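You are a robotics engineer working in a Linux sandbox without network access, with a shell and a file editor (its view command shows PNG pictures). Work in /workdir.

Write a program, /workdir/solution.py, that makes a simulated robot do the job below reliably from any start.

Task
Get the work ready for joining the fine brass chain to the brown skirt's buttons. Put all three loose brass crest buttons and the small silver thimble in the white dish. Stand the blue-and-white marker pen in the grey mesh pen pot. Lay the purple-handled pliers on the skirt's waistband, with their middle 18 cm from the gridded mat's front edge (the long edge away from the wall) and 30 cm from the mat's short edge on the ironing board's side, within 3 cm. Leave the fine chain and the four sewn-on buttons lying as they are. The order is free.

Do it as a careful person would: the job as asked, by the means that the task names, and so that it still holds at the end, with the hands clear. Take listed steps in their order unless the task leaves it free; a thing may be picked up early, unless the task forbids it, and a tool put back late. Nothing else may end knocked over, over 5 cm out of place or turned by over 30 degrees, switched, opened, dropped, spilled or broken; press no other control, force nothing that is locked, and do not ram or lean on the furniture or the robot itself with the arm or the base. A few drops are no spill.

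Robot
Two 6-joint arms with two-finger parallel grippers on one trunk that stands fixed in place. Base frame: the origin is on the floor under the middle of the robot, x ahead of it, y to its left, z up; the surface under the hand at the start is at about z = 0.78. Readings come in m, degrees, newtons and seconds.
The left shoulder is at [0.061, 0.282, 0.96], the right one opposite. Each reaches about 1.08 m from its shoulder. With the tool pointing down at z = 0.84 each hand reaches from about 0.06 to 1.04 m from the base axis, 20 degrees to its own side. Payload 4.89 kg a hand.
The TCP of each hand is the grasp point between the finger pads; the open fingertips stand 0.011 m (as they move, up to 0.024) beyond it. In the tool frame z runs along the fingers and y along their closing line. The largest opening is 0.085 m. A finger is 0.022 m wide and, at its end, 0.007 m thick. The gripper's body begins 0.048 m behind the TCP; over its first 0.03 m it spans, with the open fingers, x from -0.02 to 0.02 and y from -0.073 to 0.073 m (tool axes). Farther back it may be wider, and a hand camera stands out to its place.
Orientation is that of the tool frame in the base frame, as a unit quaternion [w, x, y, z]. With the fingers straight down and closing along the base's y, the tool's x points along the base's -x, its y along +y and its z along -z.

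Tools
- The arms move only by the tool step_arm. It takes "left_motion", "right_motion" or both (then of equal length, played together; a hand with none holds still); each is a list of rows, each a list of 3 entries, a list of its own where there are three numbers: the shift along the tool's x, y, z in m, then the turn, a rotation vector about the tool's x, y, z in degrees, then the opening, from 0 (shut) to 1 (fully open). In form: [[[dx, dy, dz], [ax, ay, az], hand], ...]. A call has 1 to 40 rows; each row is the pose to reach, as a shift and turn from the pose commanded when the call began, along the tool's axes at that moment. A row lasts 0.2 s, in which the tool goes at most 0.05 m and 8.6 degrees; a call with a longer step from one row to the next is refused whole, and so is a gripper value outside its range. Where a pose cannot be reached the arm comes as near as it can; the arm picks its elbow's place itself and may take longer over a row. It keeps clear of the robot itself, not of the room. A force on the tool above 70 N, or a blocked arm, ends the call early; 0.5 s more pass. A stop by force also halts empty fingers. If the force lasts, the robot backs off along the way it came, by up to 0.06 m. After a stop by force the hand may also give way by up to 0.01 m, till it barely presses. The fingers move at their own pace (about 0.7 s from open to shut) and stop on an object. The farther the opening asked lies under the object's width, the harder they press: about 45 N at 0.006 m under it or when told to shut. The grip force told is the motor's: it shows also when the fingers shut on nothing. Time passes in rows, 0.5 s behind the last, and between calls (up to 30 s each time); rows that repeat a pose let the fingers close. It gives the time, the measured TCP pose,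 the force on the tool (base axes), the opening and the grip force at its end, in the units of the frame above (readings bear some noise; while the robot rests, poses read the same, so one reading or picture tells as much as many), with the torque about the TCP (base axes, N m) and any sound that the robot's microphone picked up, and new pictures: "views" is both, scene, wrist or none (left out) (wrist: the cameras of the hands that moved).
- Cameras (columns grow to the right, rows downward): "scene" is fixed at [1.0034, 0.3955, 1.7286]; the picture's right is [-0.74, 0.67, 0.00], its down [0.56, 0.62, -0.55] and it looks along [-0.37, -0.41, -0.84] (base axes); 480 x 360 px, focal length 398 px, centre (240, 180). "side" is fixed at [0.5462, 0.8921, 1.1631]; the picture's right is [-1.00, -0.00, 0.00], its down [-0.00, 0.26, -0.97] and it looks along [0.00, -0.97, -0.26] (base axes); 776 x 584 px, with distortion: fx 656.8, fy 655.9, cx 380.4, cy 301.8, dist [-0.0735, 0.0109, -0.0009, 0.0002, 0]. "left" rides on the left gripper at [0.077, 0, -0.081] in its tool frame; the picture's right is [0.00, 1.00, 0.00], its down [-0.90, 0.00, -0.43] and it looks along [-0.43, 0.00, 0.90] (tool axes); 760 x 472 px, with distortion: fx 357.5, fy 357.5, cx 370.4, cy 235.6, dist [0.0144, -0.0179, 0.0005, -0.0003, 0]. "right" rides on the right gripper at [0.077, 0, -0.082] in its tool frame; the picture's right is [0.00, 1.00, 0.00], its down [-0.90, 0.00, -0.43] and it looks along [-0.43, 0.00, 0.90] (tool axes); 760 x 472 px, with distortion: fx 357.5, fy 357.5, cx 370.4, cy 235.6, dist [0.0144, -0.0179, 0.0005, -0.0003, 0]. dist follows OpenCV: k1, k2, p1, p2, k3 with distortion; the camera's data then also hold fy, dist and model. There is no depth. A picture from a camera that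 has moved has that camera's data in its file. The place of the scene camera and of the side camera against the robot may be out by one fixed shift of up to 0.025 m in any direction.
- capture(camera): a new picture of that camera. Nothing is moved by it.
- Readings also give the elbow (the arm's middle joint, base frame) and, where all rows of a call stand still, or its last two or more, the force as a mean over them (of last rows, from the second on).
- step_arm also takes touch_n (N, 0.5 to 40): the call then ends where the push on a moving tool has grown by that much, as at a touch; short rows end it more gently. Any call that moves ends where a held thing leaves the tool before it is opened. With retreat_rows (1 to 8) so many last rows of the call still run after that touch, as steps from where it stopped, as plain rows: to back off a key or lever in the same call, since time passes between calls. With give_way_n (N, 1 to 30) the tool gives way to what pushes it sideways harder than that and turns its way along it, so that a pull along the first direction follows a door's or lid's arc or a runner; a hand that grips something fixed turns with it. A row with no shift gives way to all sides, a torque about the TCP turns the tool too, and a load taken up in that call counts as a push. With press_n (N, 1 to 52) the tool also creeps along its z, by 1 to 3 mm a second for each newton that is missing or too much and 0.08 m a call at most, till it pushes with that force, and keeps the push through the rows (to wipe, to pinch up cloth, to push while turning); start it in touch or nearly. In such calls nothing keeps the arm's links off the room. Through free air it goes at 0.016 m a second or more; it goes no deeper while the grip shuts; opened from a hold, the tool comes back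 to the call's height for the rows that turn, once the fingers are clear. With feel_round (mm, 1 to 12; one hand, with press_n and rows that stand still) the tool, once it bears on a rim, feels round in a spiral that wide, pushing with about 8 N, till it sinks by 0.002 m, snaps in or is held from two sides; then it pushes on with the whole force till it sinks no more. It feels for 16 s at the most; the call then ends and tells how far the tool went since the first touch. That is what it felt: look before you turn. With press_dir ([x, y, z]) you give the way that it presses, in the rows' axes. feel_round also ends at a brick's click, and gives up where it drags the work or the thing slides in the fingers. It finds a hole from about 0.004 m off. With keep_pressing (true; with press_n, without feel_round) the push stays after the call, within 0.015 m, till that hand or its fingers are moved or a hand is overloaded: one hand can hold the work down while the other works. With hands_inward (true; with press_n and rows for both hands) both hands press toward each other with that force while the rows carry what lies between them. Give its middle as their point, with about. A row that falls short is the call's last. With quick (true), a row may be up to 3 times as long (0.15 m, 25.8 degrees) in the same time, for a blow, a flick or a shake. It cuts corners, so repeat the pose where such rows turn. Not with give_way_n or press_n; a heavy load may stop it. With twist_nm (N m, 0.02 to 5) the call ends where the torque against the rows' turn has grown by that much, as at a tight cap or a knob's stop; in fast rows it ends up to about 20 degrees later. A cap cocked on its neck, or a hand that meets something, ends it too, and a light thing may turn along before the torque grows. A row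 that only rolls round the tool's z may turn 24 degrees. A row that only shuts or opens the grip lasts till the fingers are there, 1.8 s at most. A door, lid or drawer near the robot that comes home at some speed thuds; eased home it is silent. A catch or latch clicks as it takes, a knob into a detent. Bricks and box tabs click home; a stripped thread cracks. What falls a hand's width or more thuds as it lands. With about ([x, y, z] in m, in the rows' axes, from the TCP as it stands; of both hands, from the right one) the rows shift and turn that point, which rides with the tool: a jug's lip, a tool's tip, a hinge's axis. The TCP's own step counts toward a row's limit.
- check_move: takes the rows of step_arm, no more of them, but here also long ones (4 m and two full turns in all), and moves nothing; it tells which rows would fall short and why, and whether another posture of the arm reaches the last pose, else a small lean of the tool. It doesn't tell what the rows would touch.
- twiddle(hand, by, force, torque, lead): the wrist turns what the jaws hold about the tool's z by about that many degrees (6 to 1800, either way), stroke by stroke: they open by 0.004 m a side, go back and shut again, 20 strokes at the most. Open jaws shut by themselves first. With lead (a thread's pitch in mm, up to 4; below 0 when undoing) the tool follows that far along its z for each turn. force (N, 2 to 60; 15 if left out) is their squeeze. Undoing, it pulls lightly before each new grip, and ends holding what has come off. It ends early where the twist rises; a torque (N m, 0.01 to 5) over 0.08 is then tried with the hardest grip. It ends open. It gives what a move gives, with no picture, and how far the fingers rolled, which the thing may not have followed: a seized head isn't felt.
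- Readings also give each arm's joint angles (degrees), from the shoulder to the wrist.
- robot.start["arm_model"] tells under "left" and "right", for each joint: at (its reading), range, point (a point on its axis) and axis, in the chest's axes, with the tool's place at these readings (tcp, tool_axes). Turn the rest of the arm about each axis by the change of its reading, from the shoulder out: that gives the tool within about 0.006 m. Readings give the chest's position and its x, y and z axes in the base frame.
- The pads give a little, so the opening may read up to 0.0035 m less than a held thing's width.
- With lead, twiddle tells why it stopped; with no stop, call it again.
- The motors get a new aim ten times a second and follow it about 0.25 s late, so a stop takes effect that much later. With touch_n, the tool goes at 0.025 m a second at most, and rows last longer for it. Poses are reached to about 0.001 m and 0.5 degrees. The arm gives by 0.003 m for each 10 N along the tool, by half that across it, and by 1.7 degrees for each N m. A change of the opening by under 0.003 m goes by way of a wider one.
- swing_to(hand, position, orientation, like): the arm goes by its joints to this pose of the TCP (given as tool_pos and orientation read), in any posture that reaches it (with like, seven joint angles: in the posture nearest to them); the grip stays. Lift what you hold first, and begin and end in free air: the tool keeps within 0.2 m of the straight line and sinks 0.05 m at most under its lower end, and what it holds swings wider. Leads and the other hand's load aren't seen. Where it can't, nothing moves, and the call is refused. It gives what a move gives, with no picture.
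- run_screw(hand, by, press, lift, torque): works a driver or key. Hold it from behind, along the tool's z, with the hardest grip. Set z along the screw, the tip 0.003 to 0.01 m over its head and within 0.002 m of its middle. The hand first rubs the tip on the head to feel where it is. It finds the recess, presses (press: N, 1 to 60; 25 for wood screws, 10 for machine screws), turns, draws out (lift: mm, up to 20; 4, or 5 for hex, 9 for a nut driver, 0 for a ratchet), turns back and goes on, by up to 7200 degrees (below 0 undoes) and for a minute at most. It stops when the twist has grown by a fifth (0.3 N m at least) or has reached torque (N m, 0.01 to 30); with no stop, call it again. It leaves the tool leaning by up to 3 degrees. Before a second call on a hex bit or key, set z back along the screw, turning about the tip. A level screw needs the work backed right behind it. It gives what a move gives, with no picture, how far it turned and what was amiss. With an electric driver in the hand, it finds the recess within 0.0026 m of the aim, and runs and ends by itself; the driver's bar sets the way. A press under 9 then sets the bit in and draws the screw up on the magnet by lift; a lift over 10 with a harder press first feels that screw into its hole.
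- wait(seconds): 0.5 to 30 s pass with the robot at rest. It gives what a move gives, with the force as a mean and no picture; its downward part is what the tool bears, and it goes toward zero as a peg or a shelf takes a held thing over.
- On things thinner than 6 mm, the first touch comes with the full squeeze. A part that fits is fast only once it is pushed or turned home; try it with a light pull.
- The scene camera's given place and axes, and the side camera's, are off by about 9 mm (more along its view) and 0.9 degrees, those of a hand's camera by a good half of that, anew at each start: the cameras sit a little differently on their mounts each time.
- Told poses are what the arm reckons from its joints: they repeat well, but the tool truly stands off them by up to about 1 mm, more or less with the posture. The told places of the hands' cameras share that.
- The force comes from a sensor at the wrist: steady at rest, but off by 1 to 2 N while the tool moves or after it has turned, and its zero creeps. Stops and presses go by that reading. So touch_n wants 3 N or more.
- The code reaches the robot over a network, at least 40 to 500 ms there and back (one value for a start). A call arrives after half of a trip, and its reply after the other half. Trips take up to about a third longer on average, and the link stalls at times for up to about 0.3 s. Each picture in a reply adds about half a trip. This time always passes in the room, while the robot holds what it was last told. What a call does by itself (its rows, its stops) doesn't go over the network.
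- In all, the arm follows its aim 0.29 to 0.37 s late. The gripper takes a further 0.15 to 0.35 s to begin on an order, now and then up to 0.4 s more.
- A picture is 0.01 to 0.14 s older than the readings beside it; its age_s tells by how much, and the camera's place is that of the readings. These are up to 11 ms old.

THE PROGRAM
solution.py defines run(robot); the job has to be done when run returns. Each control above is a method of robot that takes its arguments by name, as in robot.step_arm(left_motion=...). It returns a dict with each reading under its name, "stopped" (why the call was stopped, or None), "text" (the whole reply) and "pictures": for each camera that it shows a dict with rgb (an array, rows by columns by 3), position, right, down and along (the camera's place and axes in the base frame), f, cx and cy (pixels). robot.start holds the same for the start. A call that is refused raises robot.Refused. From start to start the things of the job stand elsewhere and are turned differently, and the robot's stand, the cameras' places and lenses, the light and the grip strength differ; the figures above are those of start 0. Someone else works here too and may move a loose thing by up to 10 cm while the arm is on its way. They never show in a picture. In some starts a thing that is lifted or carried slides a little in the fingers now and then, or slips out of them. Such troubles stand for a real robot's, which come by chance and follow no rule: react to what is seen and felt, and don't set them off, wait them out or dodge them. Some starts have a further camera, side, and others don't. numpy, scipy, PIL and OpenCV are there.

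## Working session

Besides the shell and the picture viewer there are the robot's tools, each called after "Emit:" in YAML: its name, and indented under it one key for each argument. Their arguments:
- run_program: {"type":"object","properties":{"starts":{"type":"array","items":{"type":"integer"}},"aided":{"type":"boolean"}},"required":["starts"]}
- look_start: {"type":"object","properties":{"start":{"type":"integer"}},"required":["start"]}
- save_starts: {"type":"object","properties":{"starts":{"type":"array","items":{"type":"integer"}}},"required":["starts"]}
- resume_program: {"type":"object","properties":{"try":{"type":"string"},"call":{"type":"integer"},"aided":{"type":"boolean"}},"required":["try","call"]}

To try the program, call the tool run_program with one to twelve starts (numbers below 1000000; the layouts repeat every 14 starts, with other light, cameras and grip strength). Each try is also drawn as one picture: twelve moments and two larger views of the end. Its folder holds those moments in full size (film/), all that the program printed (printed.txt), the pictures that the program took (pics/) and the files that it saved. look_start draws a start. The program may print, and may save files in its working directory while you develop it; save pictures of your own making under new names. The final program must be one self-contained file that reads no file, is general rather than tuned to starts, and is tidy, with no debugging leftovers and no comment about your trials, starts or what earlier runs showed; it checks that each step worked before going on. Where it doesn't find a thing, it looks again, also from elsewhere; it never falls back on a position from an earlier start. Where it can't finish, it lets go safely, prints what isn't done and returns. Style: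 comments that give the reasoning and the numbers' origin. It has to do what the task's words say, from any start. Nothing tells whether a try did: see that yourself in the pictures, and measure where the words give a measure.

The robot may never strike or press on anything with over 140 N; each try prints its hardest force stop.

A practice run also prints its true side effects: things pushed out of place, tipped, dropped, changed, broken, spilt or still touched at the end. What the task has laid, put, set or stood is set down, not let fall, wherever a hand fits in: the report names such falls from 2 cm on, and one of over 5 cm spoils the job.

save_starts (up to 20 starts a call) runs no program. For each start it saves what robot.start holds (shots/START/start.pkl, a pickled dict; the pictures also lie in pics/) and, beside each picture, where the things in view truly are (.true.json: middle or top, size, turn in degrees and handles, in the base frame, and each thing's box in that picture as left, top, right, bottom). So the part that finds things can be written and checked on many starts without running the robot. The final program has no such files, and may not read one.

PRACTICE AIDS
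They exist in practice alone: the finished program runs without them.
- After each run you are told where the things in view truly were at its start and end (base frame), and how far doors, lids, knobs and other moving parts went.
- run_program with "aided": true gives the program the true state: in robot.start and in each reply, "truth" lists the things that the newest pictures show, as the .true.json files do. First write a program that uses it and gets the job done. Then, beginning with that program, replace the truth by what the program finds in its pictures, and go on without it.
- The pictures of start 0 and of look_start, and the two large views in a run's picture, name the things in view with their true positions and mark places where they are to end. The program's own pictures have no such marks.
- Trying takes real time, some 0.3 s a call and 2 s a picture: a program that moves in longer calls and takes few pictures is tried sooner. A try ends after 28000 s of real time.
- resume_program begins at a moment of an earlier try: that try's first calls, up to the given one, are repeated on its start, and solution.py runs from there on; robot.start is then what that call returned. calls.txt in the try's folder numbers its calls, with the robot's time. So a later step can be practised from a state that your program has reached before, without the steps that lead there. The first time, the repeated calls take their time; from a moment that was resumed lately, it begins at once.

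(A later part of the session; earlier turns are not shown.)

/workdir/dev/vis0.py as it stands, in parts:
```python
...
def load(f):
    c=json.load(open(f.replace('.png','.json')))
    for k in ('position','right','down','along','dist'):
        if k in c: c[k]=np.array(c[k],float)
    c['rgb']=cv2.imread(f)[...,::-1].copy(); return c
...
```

```bash
cd /workdir; ls; ls runs dev; cat dev/vis0.py; cat dev/collect.py; cat dev/ids.txt
```

```text
dev
mont.py
pics
runs
shots
solution.py
start0
summ.py
v
dev:
base0.py
collect.py
ids.txt
vis0.py

runs:
002_start0
003_start0
004_start0
005_start0
006_start0
007_start0
008_start0
009_start1
009_start6
010_start1
011_start0
011_start1
011_start10
011_start11
011_start2
011_start3
011_start4
011_start5
011_start6
011_start7
011_start8
011_start9
012_start0
012_start1
012_start10
012_start11
012_start2
012_start3
012_start4
012_start5
012_start6
012_start7
012_start8
012_start9
import numpy as np, cv2, json
def load(f):
    c=json.load(open(f.replace('.png','.json')))
    for k in ('position','right','down','along','dist'):
        if k in c: c[k]=np.array(c[k],float)
    c['rgb']=cv2.imread(f)[...,::-1].copy(); return c
def proj(c,P):
    d=np.asarray(P)-c['position']; z=d@c['along']; x=d@c['right']/z; y=d@c['down']/z
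    k1,k2,p1,p2,k3=c.get('dist',np.zeros(5)); r=x*x+y*y; g=1+r*(k1+r*(k2+r*k3))
    return np.stack([c['cx']+c['f']*(x*g+2*p1*x*y+p2*(r+2*x*x)), c['cy']+c.get('fy',c['f'])*(y*g+p1*(r+2*y*y)+2*p2*x*y)],-1)
def ortho(c,x0,x1,y0,y1,z,res,grid=None):
    X,Y=np.meshgrid(np.arange(x0,x1,res),np.arange(y0,y1,res),indexing='ij')
    uv=proj(c,np.stack([X,Y,X*0+z],-1)).astype(np.float32)
    o=cv2.remap(c['rgb'],uv[...,0],uv[...,1],cv2.INTER_CUBIC)
    if grid:
        for x in np.arange(np.ceil(x0/grid)*grid,x1-res,grid):
            r=int((x-x0)/res); o[r,::4]=(255,255,0); cv2.putText(o,'%.2f'%x,(0,r),0,.4,(255,255,0))
        for y in np.arange(np.ceil(y0/grid)*grid,y1-res,grid):
            r=int((y-y0)/res); o[::4,r]=(255,255,0); cv2.putText(o,'%.2f'%y,(r,10),0,.4,(255,255,0))
    return o
import numpy as np, cv2, json
from scipy.spatial.transform import Rotation as Rot
def axes(yaw,lean=0.):
    return Rot.from_euler('z',yaw,degrees=True).as_matrix()@np.diag([-1.,1,-1])@Rot.from_euler('y',lean,degrees=True).as_matrix()
def hd(a): return np.array([np.cos(np.radians(a)),np.sin(np.radians(a)),0])
LOG=[]; KNOWN={}
class Hand:
    def __init__(s,robot,side):
        s.robot=robot;s.side=side;s.r=robot.start;s.ask=.0853;s.yaw=s.lean=0.;s.held=None
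    @property
    def p(s): return np.array(s.r[s.side+'_tool_pos'])
    @property
    def R(s):
        w,x,y,z=s.r[s.side+'_orientation'];return Rot.from_quat([x,y,z,w]).as_matrix()
    @property
    def w(s): return s.r[s.side+'_grip_width']
    def move(s,p=None,yaw=None,lean=None,step=.045,**kw):
        p=s.p if p is None else np.array(p,float); yaw=s.yaw if yaw is None else yaw; lean=s.lean if lean is None else lean
        turn=np.hypot(yaw-s.yaw,lean-s.lean)
        n=int(np.ceil(1.5*max(np.linalg.norm(p-s.p)/step,turn/8,.5)))
        if n>28 and not kw:
            s.move((p+s.p)/2,(yaw+s.yaw)/2,(lean+s.lean)/2,step); return s.move(p,yaw,lean,step)
        t=np.arange(1,n+1)/n; f=t if kw else t*t*(3-2*t); R0=s.R
        rows=[[(R0.T@(p-s.p)*k).tolist(),Rot.from_matrix(R0.T@axes(s.yaw+k*(yaw-s.yaw),s.lean+k*(lean-s.lean))).as_rotvec(degrees=True).tolist(),min(1,s.ask/.0853)] for k in f]
        s.r=s.robot.step_arm(**{s.side+'_motion':rows},**kw); s.yaw,s.lean=yaw,lean
        if s.r['stopped'] and 'as much as was asked' not in s.r['stopped']: print('STOP',s.r['stopped'],[l for l in s.r['text'].split('\n') if 'sound' in l])
        elif not kw and np.linalg.norm(s.p-p)>.004: print('SHORT',p,s.p,s.r['text'].split('\n')[-1])
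        watch(s); return s.r
    def grip(s,w):
        s.ask=w; s.r=s.robot.step_arm(**{s.side+'_motion':[[[0,0,0],[0,0,0],min(1,w/.0853)]]}); watch(s)
    def pic(s,tag):
        c=s.robot.capture(camera=s.side); P=c['pictures'][s.side]; s.r['truth']=c['truth']; watch(s)
        k=len(LOG); cv2.imwrite('d%03d.png'%k,P['rgb'][...,::-1])
        LOG.append(dict(tag=tag,side=s.side,tcp=s.p.tolist(),R=s.R.tolist(),w=s.w,yaw=s.yaw,lean=s.lean,held=s.held,truth=c['truth'],cam={a:np.asarray(b).tolist() for a,b in P.items() if a not in('rgb','model')}))
        json.dump(LOG,open('log.json','w'))
NAMES=('spare crest button','thimble','white dish','pen pot','fabric marker','chain-nose pliers','chain-nose pliers grip')
def watch(s):
    for n in NAMES:
        T=[t for t in s.r['truth'] if t['name']==n]
        if n not in KNOWN: KNOWN[n]=T; continue
        free=list(range(len(KNOWN[n])))
        for t in sorted(T,key=lambda t:min(np.linalg.norm(np.subtract(t['centre'],o['centre'])) for o in KNOWN[n])):
            i=min(free,key=lambda i:np.linalg.norm(np.subtract(t['centre'],KNOWN[n][i]['centre']))); free.remove(i); o=KNOWN[n][i]
            d=np.linalg.norm(np.subtract(t['centre'],o['centre']))
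            if d>.012 and not (s.held and n.startswith(s.held)): print('MOVED',n,o['centre'],o.get('yaw'),'->',t['centre'],t.get('yaw'),t.get('tilt'),'t',s.r['time'],'tcp',s.p)
            KNOWN[n][i]=t
    if s.held:
        t=min(KNOWN[s.held],key=lambda t:np.linalg.norm(np.array(t['centre'])-s.p)); rel=s.R.T@(np.array(t['centre'])-s.p)
        if s.rel is None: s.rel=rel
        elif np.linalg.norm(rel-s.rel)>.0025: print('SLID',s.held,np.round(s.rel*1000),np.round(rel*1000),t['centre'],t['yaw'],t['tilt'],'w',s.w,'t',s.r['time']); s.rel=rel
def C(n,i=0): return np.array(KNOWN[n][i]['centre'])
def take(H,n): H.held=n; H.rel=None; watch(H)
def pick_small(H,n,i,yaw):
    for a in range(4):
        b=C(n,i); H.move([*b[:2],.86],yaw,0); H.grip(.036); H.pic('near '+n)
        if np.linalg.norm(C(n,i)-b)>.003: continue
        H.move([*b[:2],.825])
        if np.linalg.norm(C(n,i)-b)>.003: H.move([*b[:2],.86]); continue
        if n=='thimble': H.move([*b[:2],.812],step=.004,touch_n=4); H.grip(.012); ok=H.w>.014
        else:
            H.move([*b[:2],.795],step=.003,touch_n=4); H.move(H.p+[0,0,.0012])
            for w in (.0255,.022,.016): H.grip(w)
            ok=H.w>.0195
        print('grasp',n,H.w,H.r[H.side+'_finger_force'],ok)
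        if ok:
            H.dz=H.p[2]-KNOWN[n][i]['foot_top_z'][0]; take(H,n); H.move([*b[:2],.86],step=.02); return
        H.grip(.036); H.move([*b[:2],.86])
def put_small(H,q,z,n,i):
    H.move([*q[:2],.86],step=.03); H.move([*q[:2],z+H.dz+.015]); r=H.move([*q[:2],z+H.dz],step=.003,touch_n=3)
    H.held_was=H.held; H.held=None; H.grip(H.w+.005); H.move([*q[:2],.86],step=.02)
    print('put',n,'touch' if r['stopped'] else '',np.round((C(n,i)-q)*1000),KNOWN[n][i]['centre'][2],KNOWN[n][i]['tilt'])
def run(robot):
    L,Rr=Hand(robot,'left'),Hand(robot,'right'); watch(L)
    rng=np.random.default_rng(int(abs(L.p[0])*1e4))
    Rr.move([.33,-.55,1.15])
    for H,s in ((L,1),(Rr,-1)):
        for p,yaw,lean in (((.50,.42,1.06),0,0),((.50,.10,1.06),0,0),((.66,.20,1.0),70,12),((.66,.36,1.0),-70,-10),((.76,.26 if s>0 else .46,1.0),0,0)):
            H.move([p[0],s*p[1],p[2]],s*yaw,lean); H.pic('survey')
        H.move([.33,s*.55,1.15],0,0)
    B='spare crest button'
    jobs=[(B,0),(B,1),(B,2),('thimble',0)]
    for k,(n,i) in enumerate(jobs):
        b=C(n,i); L.move([*b[:2],.93],-50 if k<3 else 0)
        for rep in range(4):
            pick_small(L,n,i,-50 if k<3 else rng.uniform(-40,40))
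            if k==2 and rep==0:      # practice: a button on the wood, a picture of it from near and far
                for _ in range(99):
                    q=np.array([C('gathered') if 0 else b[0]-rng.uniform(.09,.2),b[1]+rng.uniform(-.1,.15),.78])
                    if min(np.linalg.norm((q-C(m))[:2])-r for m,r in (('white dish',.1),('thimble',.05),('fabric marker',.11),('chain-nose pliers',.11)))>0: break
                put_small(L,q,.783,n,i); L.move([q[0]-.03,q[1]+.05,1.0],0); L.pic('far wood'); continue
            d=C('white dish'); L.move([d[0]+.02,d[1],.87],0,step=.03); L.pic('dish')
            if L.w<L.ask+.0015: L.held=None; print('lost'); L.move(L.p+[0,0,.12]); L.pic('lost'); continue
            d=C('white dish'); put_small(L,d+hd(45+(0,180,90,270)[k])*.016,.784+(.005 if k<3 else .002),n,i); break
    d=C('white dish')
    for yaw in (0,60): L.move(d+hd(yaw)*.035+[0,0,.09],yaw); L.pic('dish end')
    L.move([.33,.55,1.15],0)
    H=Rr; n='chain-nose pliers'
    for rep in range(4):
        t=KNOWN[n][0]; b=C(n); yaw=t['yaw']-8; g=b+axes(t['yaw'])@[-.015,.0065,0]
        H.move([*g[:2],.96],yaw,0); H.grip(.045); H.pic('near pliers'); H.move([*g[:2],.83])
        if np.linalg.norm(C(n)-b)>.003: H.move([*g[:2],.96]); continue
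        H.move([*g[:2],.795],step=.004,touch_n=4); H.move(H.p+[0,0,.0025]); H.grip(.018); print('pliers',H.w,H.r['right_finger_force']); z0=H.p[2]; take(H,n)
        H.move([*g[:2],.85],step=.02); H.pic('held pliers')
        goal=C(B,0)*0+[START[0]+.14,START[1]-.517,0]
        H.move([goal[0]-.1,g[1]-.03,.85],step=.03); H.move([goal[0]-.1,goal[1],.85],step=.03); H.move([goal[0],goal[1]-.008,.85],-90,step=.03); H.pic('held pliers')
        if H.w<H.ask+.002: H.held=None; print('lost'); H.move(H.p+[0,0,.15],0); H.pic('lost'); continue
        r=H.move([goal[0],goal[1]-.008,z0+.004],step=.004,touch_n=3); H.held=None; H.grip(.036); H.move(H.p+[0,0,.1],step=.02); H.pic('laid pliers'); print('pliers at',C(n)-goal,KNOWN[n][0]['yaw'],r['stopped'] is not None)
        H.move([goal[0]-.03,goal[1],.98],0); H.pic('laid pliers'); break
    n='fabric marker'
    for rep in range(4):
        t=KNOWN[n][0]; c=C(n); yaw=t['yaw']; pot=C('pen pot')
        az=np.degrees(np.arctan2(c[1]+.42,c[0]-.06))-10
        if abs((yaw-az+180)%360-180)>150 or np.linalg.norm((c+hd(yaw)*.1-pot)[:2])<.11: yaw+=180
        yaw=(yaw-az+180)%360-180+az; u=hd(yaw); R=axes(yaw,30)
        H.move([c[0]+.03,c[1],.98],0,0); H.pic('near marker')
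        tcp=c+u*.047-R[:,2]*.017; tcp[2]=.8078
        H.move([*tcp[:2],.98],yaw,30); H.grip(.04); H.move(tcp+[0,0,.04]); H.pic('pre marker')
        if np.linalg.norm(C(n)-c)>.003: H.move([*tcp[:2],.98]); continue
        H.move(tcp,step=.005,touch_n=4); H.grip(0); print('marker',H.w); foot=H.R.T@(C(n)-u*.0675-H.p); take(H,n); H.pic('held marker')
        H.move(tcp+[0,0,.2],step=.03); H.pic('held marker')
        y2=np.degrees(np.arctan2(pot[1]+.42,pot[0]-.06))
        H.move([pot[0]+.03,pot[1]+.03,1.04],y2,0,step=.03); H.pic('pot held'); pot=C('pen pot')
        R=axes(y2,-48); f=np.array([*pot[:2],.90])
        H.move(f-R@foot-hd(y2)*.07,y2,-48,step=.03); H.pic('pot held')
        if H.w<.01: H.held=None; print('lost'); H.move([.6,-.25,1.08],0,0); H.pic('lost'); continue
        pot=C('pen pot'); f=np.array([*pot[:2],.90]); H.move(f-R@foot); f[2]=.81; H.move(f-R@foot,step=.02); f[2]=.775; H.move(f-R@foot,step=.003,touch_n=3); print('floor',(H.p+H.R@foot)[2])
        H.held=None; H.grip(.045); H.move(H.p-R[:,2]*.08,step=.02); H.pic('stood'); H.move([pot[0]+.03,pot[1],1.05],y2,0); H.pic('stood'); print('marker at',C(n)-C('pen pot'),KNOWN[n][0]['tilt']); break
    H.move([.33,-.55,1.15],0,0)
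_run=run
def run(robot):
    global START
    START=min([t['centre'] for t in robot.start['truth'] if t['name']=='spare crest button']); _run(robot)
IDS= {(0.48, 0.2896): 0, (0.4936, 0.2651): 1, (0.587, 0.3245): 2, (0.4965, 0.2587): 3, (0.524, 0.199): 4, (0.5738, 0.3202): 5, (0.616, 0.305): 6, (0.4886, 0.2768): 7, (0.4836, 0.2832): 8, (0.6649, 0.4602): 9, (0.5154, 0.2207): 10, (0.5356, 0.1654): 11, (0.5294, 0.1843): 12, (0.5609, 0.3765): 13, (0.5222, 0.3066): 14, (0.5112, 0.2297): 15, (0.5613, 0.3876): 16, (0.6435, 0.4042): 17, (0.6546, 0.2918): 18, (0.6567, 0.3783): 19}
```

```bash
cd /workdir; cat solution.py; cat summ.py mont.py; cat shots/0/pics/*left*.json | head -80
```

```text
import numpy as np, cv2, json
from scipy.spatial.transform import Rotation as Rot
def axes(yaw,lean=0.):
    return Rot.from_euler('z',yaw,degrees=True).as_matrix()@np.diag([-1.,1,-1])@Rot.from_euler('y',lean,degrees=True).as_matrix()
def hd(a): return np.array([np.cos(np.radians(a)),np.sin(np.radians(a)),0])
LOG=[]; KNOWN={}
class Hand:
    def __init__(s,robot,side):
        s.robot=robot;s.side=side;s.r=robot.start;s.ask=.0853;s.yaw=s.lean=0.;s.held=None
    @property
    def p(s): return np.array(s.r[s.side+'_tool_pos'])
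    @property
    def R(s):
        w,x,y,z=s.r[s.side+'_orientation'];return Rot.from_quat([x,y,z,w]).as_matrix()
    @property
    def w(s): return s.r[s.side+'_grip_width']
    def move(s,p=None,yaw=None,lean=None,step=.045,**kw):
        p=s.p if p is None else np.array(p,float); yaw=s.yaw if yaw is None else yaw; lean=s.lean if lean is None else lean
        turn=np.hypot(yaw-s.yaw,lean-s.lean)
        n=int(np.ceil(1.5*max(np.linalg.norm(p-s.p)/step,turn/8,.5)))
        if n>28 and not kw:
            s.move((p+s.p)/2,(yaw+s.yaw)/2,(lean+s.lean)/2,step); return s.move(p,yaw,lean,step)
        t=np.arange(1,n+1)/n; f=t if kw else t*t*(3-2*t); R0=s.R
        rows=[[(R0.T@(p-s.p)*k).tolist(),Rot.from_matrix(R0.T@axes(s.yaw+k*(yaw-s.yaw),s.lean+k*(lean-s.lean))).as_rotvec(degrees=True).tolist(),min(1,s.ask/.0853)] for k in f]
        s.r=s.robot.step_arm(**{s.side+'_motion':rows},**kw); s.yaw,s.lean=yaw,lean
        if s.r['stopped'] and 'as much as was asked' not in s.r['stopped']: pass
        elif not kw and np.linalg.norm(s.p-p)>.004: pass
        watch(s); return s.r
    def grip(s,w):
        s.ask=w; s.r=s.robot.step_arm(**{s.side+'_motion':[[[0,0,0],[0,0,0],min(1,w/.0853)]]}); watch(s)
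    def pic(s,tag):
        c=s.robot.capture(camera=s.side); P=c['pictures'][s.side]; s.r['truth']=c['truth']; watch(s)
        k=len(LOG); cv2.imwrite('d%03d.png'%k,P['rgb'][...,::-1])
        LOG.append(dict(tag=tag,side=s.side,tcp=s.p.tolist(),R=s.R.tolist(),w=s.w,yaw=s.yaw,lean=s.lean,held=s.held,truth=c['truth'],cam={a:np.asarray(b).tolist() for a,b in P.items() if a not in('rgb','model')}))
        json.dump(LOG,open('log.json','w'))
NAMES=('spare crest button','thimble','white dish','pen pot','fabric marker','chain-nose pliers','chain-nose pliers grip')
def watch(s):
    for n in NAMES:
        T=[t for t in s.r['truth'] if t['name']==n]
        if n not in KNOWN: KNOWN[n]=T; continue
        free=list(range(len(KNOWN[n])))
        for t in sorted(T,key=lambda t:min(np.linalg.norm(np.subtract(t['centre'],o['centre'])) for o in KNOWN[n])):
            i=min(free,key=lambda i:np.linalg.norm(np.subtract(t['centre'],KNOWN[n][i]['centre']))); free.remove(i); o=KNOWN[n][i]
            d=np.linalg.norm(np.subtract(t['centre'],o['centre']))
            if 0 and not (s.held and n.startswith(s.held)): print('MOVED',n,o['centre'],o.get('yaw'),'->',t['centre'],t.get('yaw'),t.get('tilt'),'t',s.r['time'],'tcp',s.p)
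            KNOWN[n][i]=t
    if s.held:
        t=min(KNOWN[s.held],key=lambda t:np.linalg.norm(np.array(t['centre'])-s.p)); rel=s.R.T@(np.array(t['centre'])-s.p)
        if s.rel is None: s.rel=rel
        elif np.linalg.norm(rel-s.rel)>.0025: print('SLID',s.held,np.round(s.rel*1000),np.round(rel*1000),t['centre'],t['yaw'],t['tilt'],'w',s.w,'t',s.r['time']); s.rel=rel
def C(n,i=0): return np.array(KNOWN[n][i]['centre'])
def take(H,n): H.held=n; H.rel=None; watch(H)
def pick_small(H,n,i,yaw):
    for a in range(4):
        b=C(n,i); H.move([*b[:2],.86],yaw,0); H.grip(.036); H.pic('near '+n)
        if np.linalg.norm(C(n,i)-b)>.003: continue
        H.move([*b[:2],.825])
        if np.linalg.norm(C(n,i)-b)>.003: H.move([*b[:2],.86]); continue
        if n=='thimble': H.move([*b[:2],.812],step=.004,touch_n=4); H.grip(.012); ok=H.w>.014
        else:
            H.move([*b[:2],.795],step=.003,touch_n=4); H.move(H.p+[0,0,.0012])
            for w in (.0255,.022,.016): H.grip(w)
            ok=H.w>.0195
        print('grasp',n,H.w,H.r[H.side+'_finger_force'],ok)
        if ok:
            H.dz=H.p[2]-KNOWN[n][i]['foot_top_z'][0]; take(H,n); H.move([*b[:2],.86],step=.02); return
        H.grip(.036); H.move([*b[:2],.86])
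def put_small(H,q,z,n,i):
    H.move([*q[:2],.86],step=.03); H.move([*q[:2],z+H.dz+.015]); r=H.move([*q[:2],z+H.dz],step=.003,touch_n=3)
    H.held_was=H.held; H.held=None; H.grip(H.w+.005); H.move([*q[:2],.86],step=.02)
    print('put',n,'touch' if r['stopped'] else '',np.round((C(n,i)-q)*1000),KNOWN[n][i]['centre'][2],KNOWN[n][i]['tilt'])
IDS= {(0.48, 0.2896): 0, (0.4936, 0.2651): 1, (0.587, 0.3245): 2, (0.4965, 0.2587): 3, (0.524, 0.199): 4, (0.5738, 0.3202): 5, (0.616, 0.305): 6, (0.4886, 0.2768): 7, (0.4836, 0.2832): 8, (0.6649, 0.4602): 9, (0.5154, 0.2207): 10, (0.5356, 0.1654): 11, (0.5294, 0.1843): 12, (0.5609, 0.3765): 13, (0.5222, 0.3066): 14, (0.5112, 0.2297): 15, (0.5613, 0.3876): 16, (0.6435, 0.4042): 17, (0.6546, 0.2918): 18, (0.6567, 0.3783): 19}
def run(robot):
    S=IDS[tuple(robot.start['left_tool_pos'][:2])]
    L=Hand(robot,'left'); watch(L); B='spare crest button'; i=int(np.argmax([t['centre'][0] for t in KNOWN[B]]))
    lean,off,up=[(6,0,.9),(6,2.5,.9),(10,0,.9),(10,2.5,.9),(10,-2,.9),(14,1,.9),(30,0,.9),(30,2,.9),(30,-2,.9),(42,0,.7),(10,0,0),(30,0,0)][S]; out=[]
    b=C(B,i); home=b+[.005,-.03,0]; L.move([*b[:2],.85],-95,lean); L.pic('x')
    for yaw in np.arange(-95,80,9.4):
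        R=axes(yaw,lean); tip=R@[-.011,0,.024]
        b=C(B,i); p=np.array([*b[:2],.782])-tip+hd(yaw)*off/1000
        L.ask=.034; L.move(p+[0,0,.007],yaw,lean); L.move(p-[0,0,.008],step=.003,touch_n=4); z=L.p[2]
        rel=(KNOWN[B][i]['yaw']-yaw)%360
        if up: L.move(L.p+[0,0,up/1000])
        for a in (.0255,.022,.016): L.grip(a)
        w1=L.w; z1=L.p[2]; ok=0
        if w1>.0195:
            q=L.p[:2]; L.move([*q,z+.015],step=.01); ok=1
            if L.w>.0195: L.move([q[0],q[1]-.09,z+.015]); L.move([*(q+home[:2]-b[:2]),z+.015]); ok=2
            if L.w>.0195: ok=3; L.move([*L.p[:2],z1+.001],step=.01)
        out.append('%d%s'%(rel,['-','L','C','+'][ok]))
        L.grip(.034)
    print((lean,off,up),sum(o[-1]=='+' for o in out),'/',len(out),' '.join(o for o in out if o[-1]!='+'),'dz %.4f'%(z-(p[2])))
import pickle,json,glob,sys
for s in map(int,sys.argv[1:]):
    d=pickle.load(open(f'shots/{s}/start.pkl','rb'))
    print('---',s,list(d['pictures']),d['left_tool_pos'],d['right_tool_pos'],d['left_orientation'],d['chest position'], 'scene',d['pictures']['scene']['position'], 'f',d['pictures']['left']['f'],d['pictures']['left']['rgb'].shape)
    seen={}
    for f in glob.glob(f'shots/{s}/pics/*.true.json'):
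        for t in json.load(open(f))['things']:
            seen.setdefault((t['name'],tuple(t['centre'])),[t,[]])[1].append(f.split('_')[-1].split('.')[0])
    for k in sorted(seen):
        t,c=seen[k]
        print('  ',k[0],t['centre'],t.get('size',''),t.get('yaw',''),t.get('tilt',''),t.get('corners','') if 'skirt' in k[0] else '',t.get('now',''),','.join(sorted(x[:2] for x in c)))
import sys,cv2,numpy as np
def mont(ims,cols,w=None):
    if w: ims=[cv2.resize(i,(w,int(i.shape[0]*w/i.shape[1])),interpolation=cv2.INTER_AREA) for i in ims]
    H=max(i.shape[0] for i in ims);W=max(i.shape[1] for i in ims)
    rows=(len(ims)+cols-1)//cols
    o=np.zeros((rows*H,cols*W,3),np.uint8)
    for k,i in enumerate(ims):
        r,c=divmod(k,cols); o[r*H:r*H+i.shape[0],c*W:c*W+i.shape[1]]=i
    return o
if __name__=='__main__':
    out,cols,w=sys.argv[1],int(sys.argv[2]),int(sys.argv[3])
    ims=[]
    for f in sys.argv[4:]:
        i=cv2.imread(f); cv2.putText(i,f[-32:],(5,18),0,.55,(0,255,255),1); ims.append(i)
    cv2.imwrite(out,mont(ims,cols,w or None))
{"position": [0.4026, 0.2894, 1.2798], "right": [0.003, 1.0, 0.0004], "down": [0.9028, -0.0028, 0.43], "along": [0.43, -0.0009, -0.9028], "f": 357.5, "cx": 370.4, "cy": 235.6, "fy": 357.5, "dist": [0.0144, -0.0179, 0.0005, -0.0003, 0], "model": "radial", "age_s": 0.032}{"time_s": 0.0, "things": [{"name": "spare crest button", "centre": [0.78, 0.25, 0.785], "size": [0.021, 0.021, 0.006], "yaw": -70.0, "tilt": 180, "foot_top_z": [0.782, 0.788], "box": [352, 309, 364, 319]}, {"name": "white dish", "centre": [0.584, 0.264, 0.79], "size": [0.1, 0.098, 0.02], "yaw": -29.0, "tilt": 0, "foot_top_z": [0.78, 0.8], "box": [330, 174, 400, 240]}, {"name": "spare crest button", "centre": [0.765, 0.21, 0.785], "size": [0.021, 0.021, 0.006], "yaw":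 40.0, "tilt": 180, "foot_top_z": [0.782, 0.788], "box": [328, 301, 341, 311]}, {"name": "spare crest button", "centre": [0.835, 0.26, 0.785], "size": [0.021, 0.021, 0.006], "yaw": -150.0, "tilt": 180, "foot_top_z": [0.782, 0.788], "box": [358, 334, 370, 344]}, {"name": "thimble", "centre": [0.462, 0.194, 0.791], "size": [0.018, 0.018, 0.022], "yaw": 130.0, "tilt": 0, "foot_top_z": [0.78, 0.802], "box": [303, 109, 318, 124]}, {"name": "fabric marker", "centre": [0.515, -0.025, 0.789], "size": [0.135, 0.02, 0.018], "yaw": -100.0, "tilt": 0, "foot_top_z": [0.78, 0.798], "box": [98, 144, 206, 174]}, {"name": "pen pot", "centre": [0.643, -0.245, 0.829], "size": [0.08, 0.08, 0.098], "yaw": -22.0, "tilt": 0, "foot_top_z": [0.78, 0.878], "box": [-30, 215, 65, 299]}, {"name": "chain-nose pliers", "centre": [0.665, -0.095, 0.784], "size": [0.114, 0.022, 0.007], "yaw": 0.0, "tilt": 0, "foot_top_z": [0.78, 0.787], "box": [119, 219, 150, 284]}, {"name": "gathered skirt", "centre": [0.992, -0.155, 0.786], "corners": [[1.247, -0.427, 0.783], [1.24, 0.106, 0.783], [0.848, -0.002, 0.789], [0.864, -0.311, 0.788]], "top_z": 0.795, "own_corners": [[0.848, -0.002, 0.789], [0.864, -0.311, 0.788], [1.247, -0.427, 0.783], [1.24, 0.106, 0.783]], "lies_open": 1.0, "box": [46, 335, 301, 488]}, {"name": "fine brass chain", "centre": [0.918, -0.088, 0.788], "corners": [[0.964, -0.152, 0.79], [0.883, -0.02, 0.794], [0.88, -0.022, 0.793], [0.964, -0.152, 0.79]], "top_z": 0.794, "box": [149, 363, 201, 394]}, {"name": "chain-nose pliers grip", "centre": [0.663, -0.074, 0.783], "handles": [[0.645, -0.063, 0.783]], "moves": "turns", "axis": [0.0, 0.0, -1.0], "pivot": [0.689, -0.09, 0.783], "now": 17.0, "shut_open": [17.0, 0.0], "box": [140, 223, 156, 283]}]}
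```

View /workdir/start0/pics/000_scene.png

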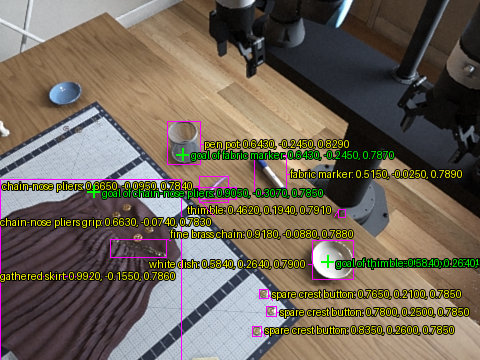

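```bash
cd /workdir; python -c "
import json
for r in ('009_start1','009_start6'):
    L=json.load(open(f'runs/{r}/log.json'))
    print(r,[(i,l['tag'][:12],l['side'][0]) for i,l in enumerate(L)])
"; python mont.py v/a.png 3 600 runs/009_start6/d00[0-8].png
```

```text
009_start1 [(0, 'survey', 'l'), (1, 'survey', 'l'), (2, 'survey', 'l'), (3, 'survey', 'l'), (4, 'survey', 'l'), (5, 'survey', 'r'), (6, 'survey', 'r'), (7, 'survey', 'r'), (8, 'survey', 'r'), (9, 'survey', 'r'), (10, 'near spare c', 'l'), (11, 'near spare c', 'l'), (12, 'near spare c', 'l'), (13, 'near spare c', 'l'), (14, 'dish', 'l'), (15, 'lost', 'l'), (16, 'near spare c', 'l'), (17, 'near spare c', 'l'), (18, 'near spare c', 'l'), (19, 'near spare c', 'l'), (20, 'dish', 'l'), (21, 'lost', 'l'), (22, 'near spare c', 'l'), (23, 'near spare c', 'l'), (24, 'near spare c', 'l'), (25, 'near spare c', 'l'), (26, 'dish', 'l'), (27, 'lost', 'l'), (28, 'near spare c', 'l'), (29, 'near spare c', 'l'), (30, 'near spare c', 'l'), (31, 'near spare c', 'l'), (32, 'dish', 'l'), (33, 'lost', 'l'), (34, 'near spare c', 'l'), (35, 'near spare c', 'l'), (36, 'near spare c', 'l'), (37, 'near spare c', 'l'), (38, 'dish', 'l'), (39, 'lost', 'l'), (40, 'near spare c', 'l'), (41, 'near spare c', 'l'), (42, 'near spare c', 'l'), (43, 'near spare c', 'l'), (44, 'dish', 'l'), (45, 'lost', 'l'), (46, 'near spare c', 'l'), (47, 'near spare c', 'l'), (48, 'near spare c', 'l'), (49, 'near spare c', 'l'), (50, 'dish', 'l'), (51, 'lost', 'l'), (52, 'near spare c', 'l'), (53, 'near spare c', 'l'), (54, 'near spare c', 'l'), (55, 'near spare c', 'l'), (56, 'dish', 'l'), (57, 'lost', 'l'), (58, 'near spare c', 'l'), (59, 'far wood', 'l'), (60, 'near spare c', 'l'), (61, 'near spare c', 'l'), (62, 'near spare c', 'l'), (63, 'near spare c',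 'l'), (64, 'dish', 'l'), (65, 'lost', 'l'), (66, 'near spare c', 'l'), (67, 'near spare c', 'l'), (68, 'near spare c', 'l'), (69, 'near spare c', 'l'), (70, 'dish', 'l'), (71, 'lost', 'l'), (72, 'near spare c', 'l'), (73, 'near spare c', 'l'), (74, 'near spare c', 'l'), (75, 'near spare c', 'l'), (76, 'dish', 'l'), (77, 'lost', 'l'), (78, 'near thimble', 'l'), (79, 'dish', 'l'), (80, 'dish end', 'l'), (81, 'dish end', 'l'), (82, 'near pliers', 'r'), (83, 'held pliers', 'r'), (84, 'held pliers', 'r'), (85, 'laid pliers', 'r'), (86, 'laid pliers', 'r'), (87, 'near marker', 'r'), (88, 'pre marker', 'r'), (89, 'held marker', 'r'), (90, 'held marker', 'r'), (91, 'pot held', 'r'), (92, 'pot held', 'r'), (93, 'stood', 'r'), (94, 'stood', 'r')]
009_start6 [(0, 'survey', 'l'), (1, 'survey', 'l'), (2, 'survey', 'l'), (3, 'survey', 'l'), (4, 'survey', 'l'), (5, 'survey', 'r'), (6, 'survey', 'r'), (7, 'survey', 'r'), (8, 'survey', 'r'), (9, 'survey', 'r'), (10, 'near spare c', 'l'), (11, 'near spare c', 'l'), (12, 'near spare c', 'l'), (13, 'near spare c', 'l'), (14, 'dish', 'l'), (15, 'lost', 'l'), (16, 'near spare c', 'l'), (17, 'near spare c', 'l'), (18, 'near spare c', 'l'), (19, 'near spare c', 'l'), (20, 'dish', 'l'), (21, 'lost', 'l'), (22, 'near spare c', 'l'), (23, 'near spare c', 'l'), (24, 'near spare c', 'l'), (25, 'near spare c', 'l'), (26, 'dish', 'l'), (27, 'lost', 'l'), (28, 'near spare c', 'l'), (29, 'near spare c', 'l'), (30, 'near spare c', 'l'), (31, 'near spare c', 'l'), (32, 'dish', 'l'), (33, 'lost', 'l'), (34, 'near spare c', 'l'), (35, 'near spare c', 'l'), (36, 'near spare c', 'l'), (37, 'near spare c', 'l'), (38, 'dish', 'l'), (39, 'lost', 'l'), (40, 'near spare c', 'l'), (41, 'near spare c', 'l'), (42, 'near spare c', 'l'), (43, 'near spare c', 'l'), (44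, 'dish', 'l'), (45, 'lost', 'l'), (46, 'near spare c', 'l'), (47, 'near spare c', 'l'), (48, 'near spare c', 'l'), (49, 'near spare c', 'l'), (50, 'dish', 'l'), (51, 'lost', 'l'), (52, 'near spare c', 'l'), (53, 'near spare c', 'l'), (54, 'near spare c', 'l'), (55, 'near spare c', 'l'), (56, 'dish', 'l'), (57, 'lost', 'l'), (58, 'near spare c', 'l'), (59, 'far wood', 'l'), (60, 'near spare c', 'l'), (61, 'dish', 'l'), (62, 'near thimble', 'l'), (63, 'dish', 'l'), (64, 'dish end', 'l'), (65, 'dish end', 'l'), (66, 'near pliers', 'r'), (67, 'held pliers', 'r'), (68, 'held pliers', 'r'), (69, 'laid pliers', 'r'), (70, 'laid pliers', 'r'), (71, 'near marker', 'r'), (72, 'pre marker', 'r'), (73, 'held marker', 'r'), (74, 'held marker', 'r'), (75, 'pot held', 'r'), (76, 'pot held', 'r'), (77, 'stood', 'r'), (78, 'stood', 'r')]
```

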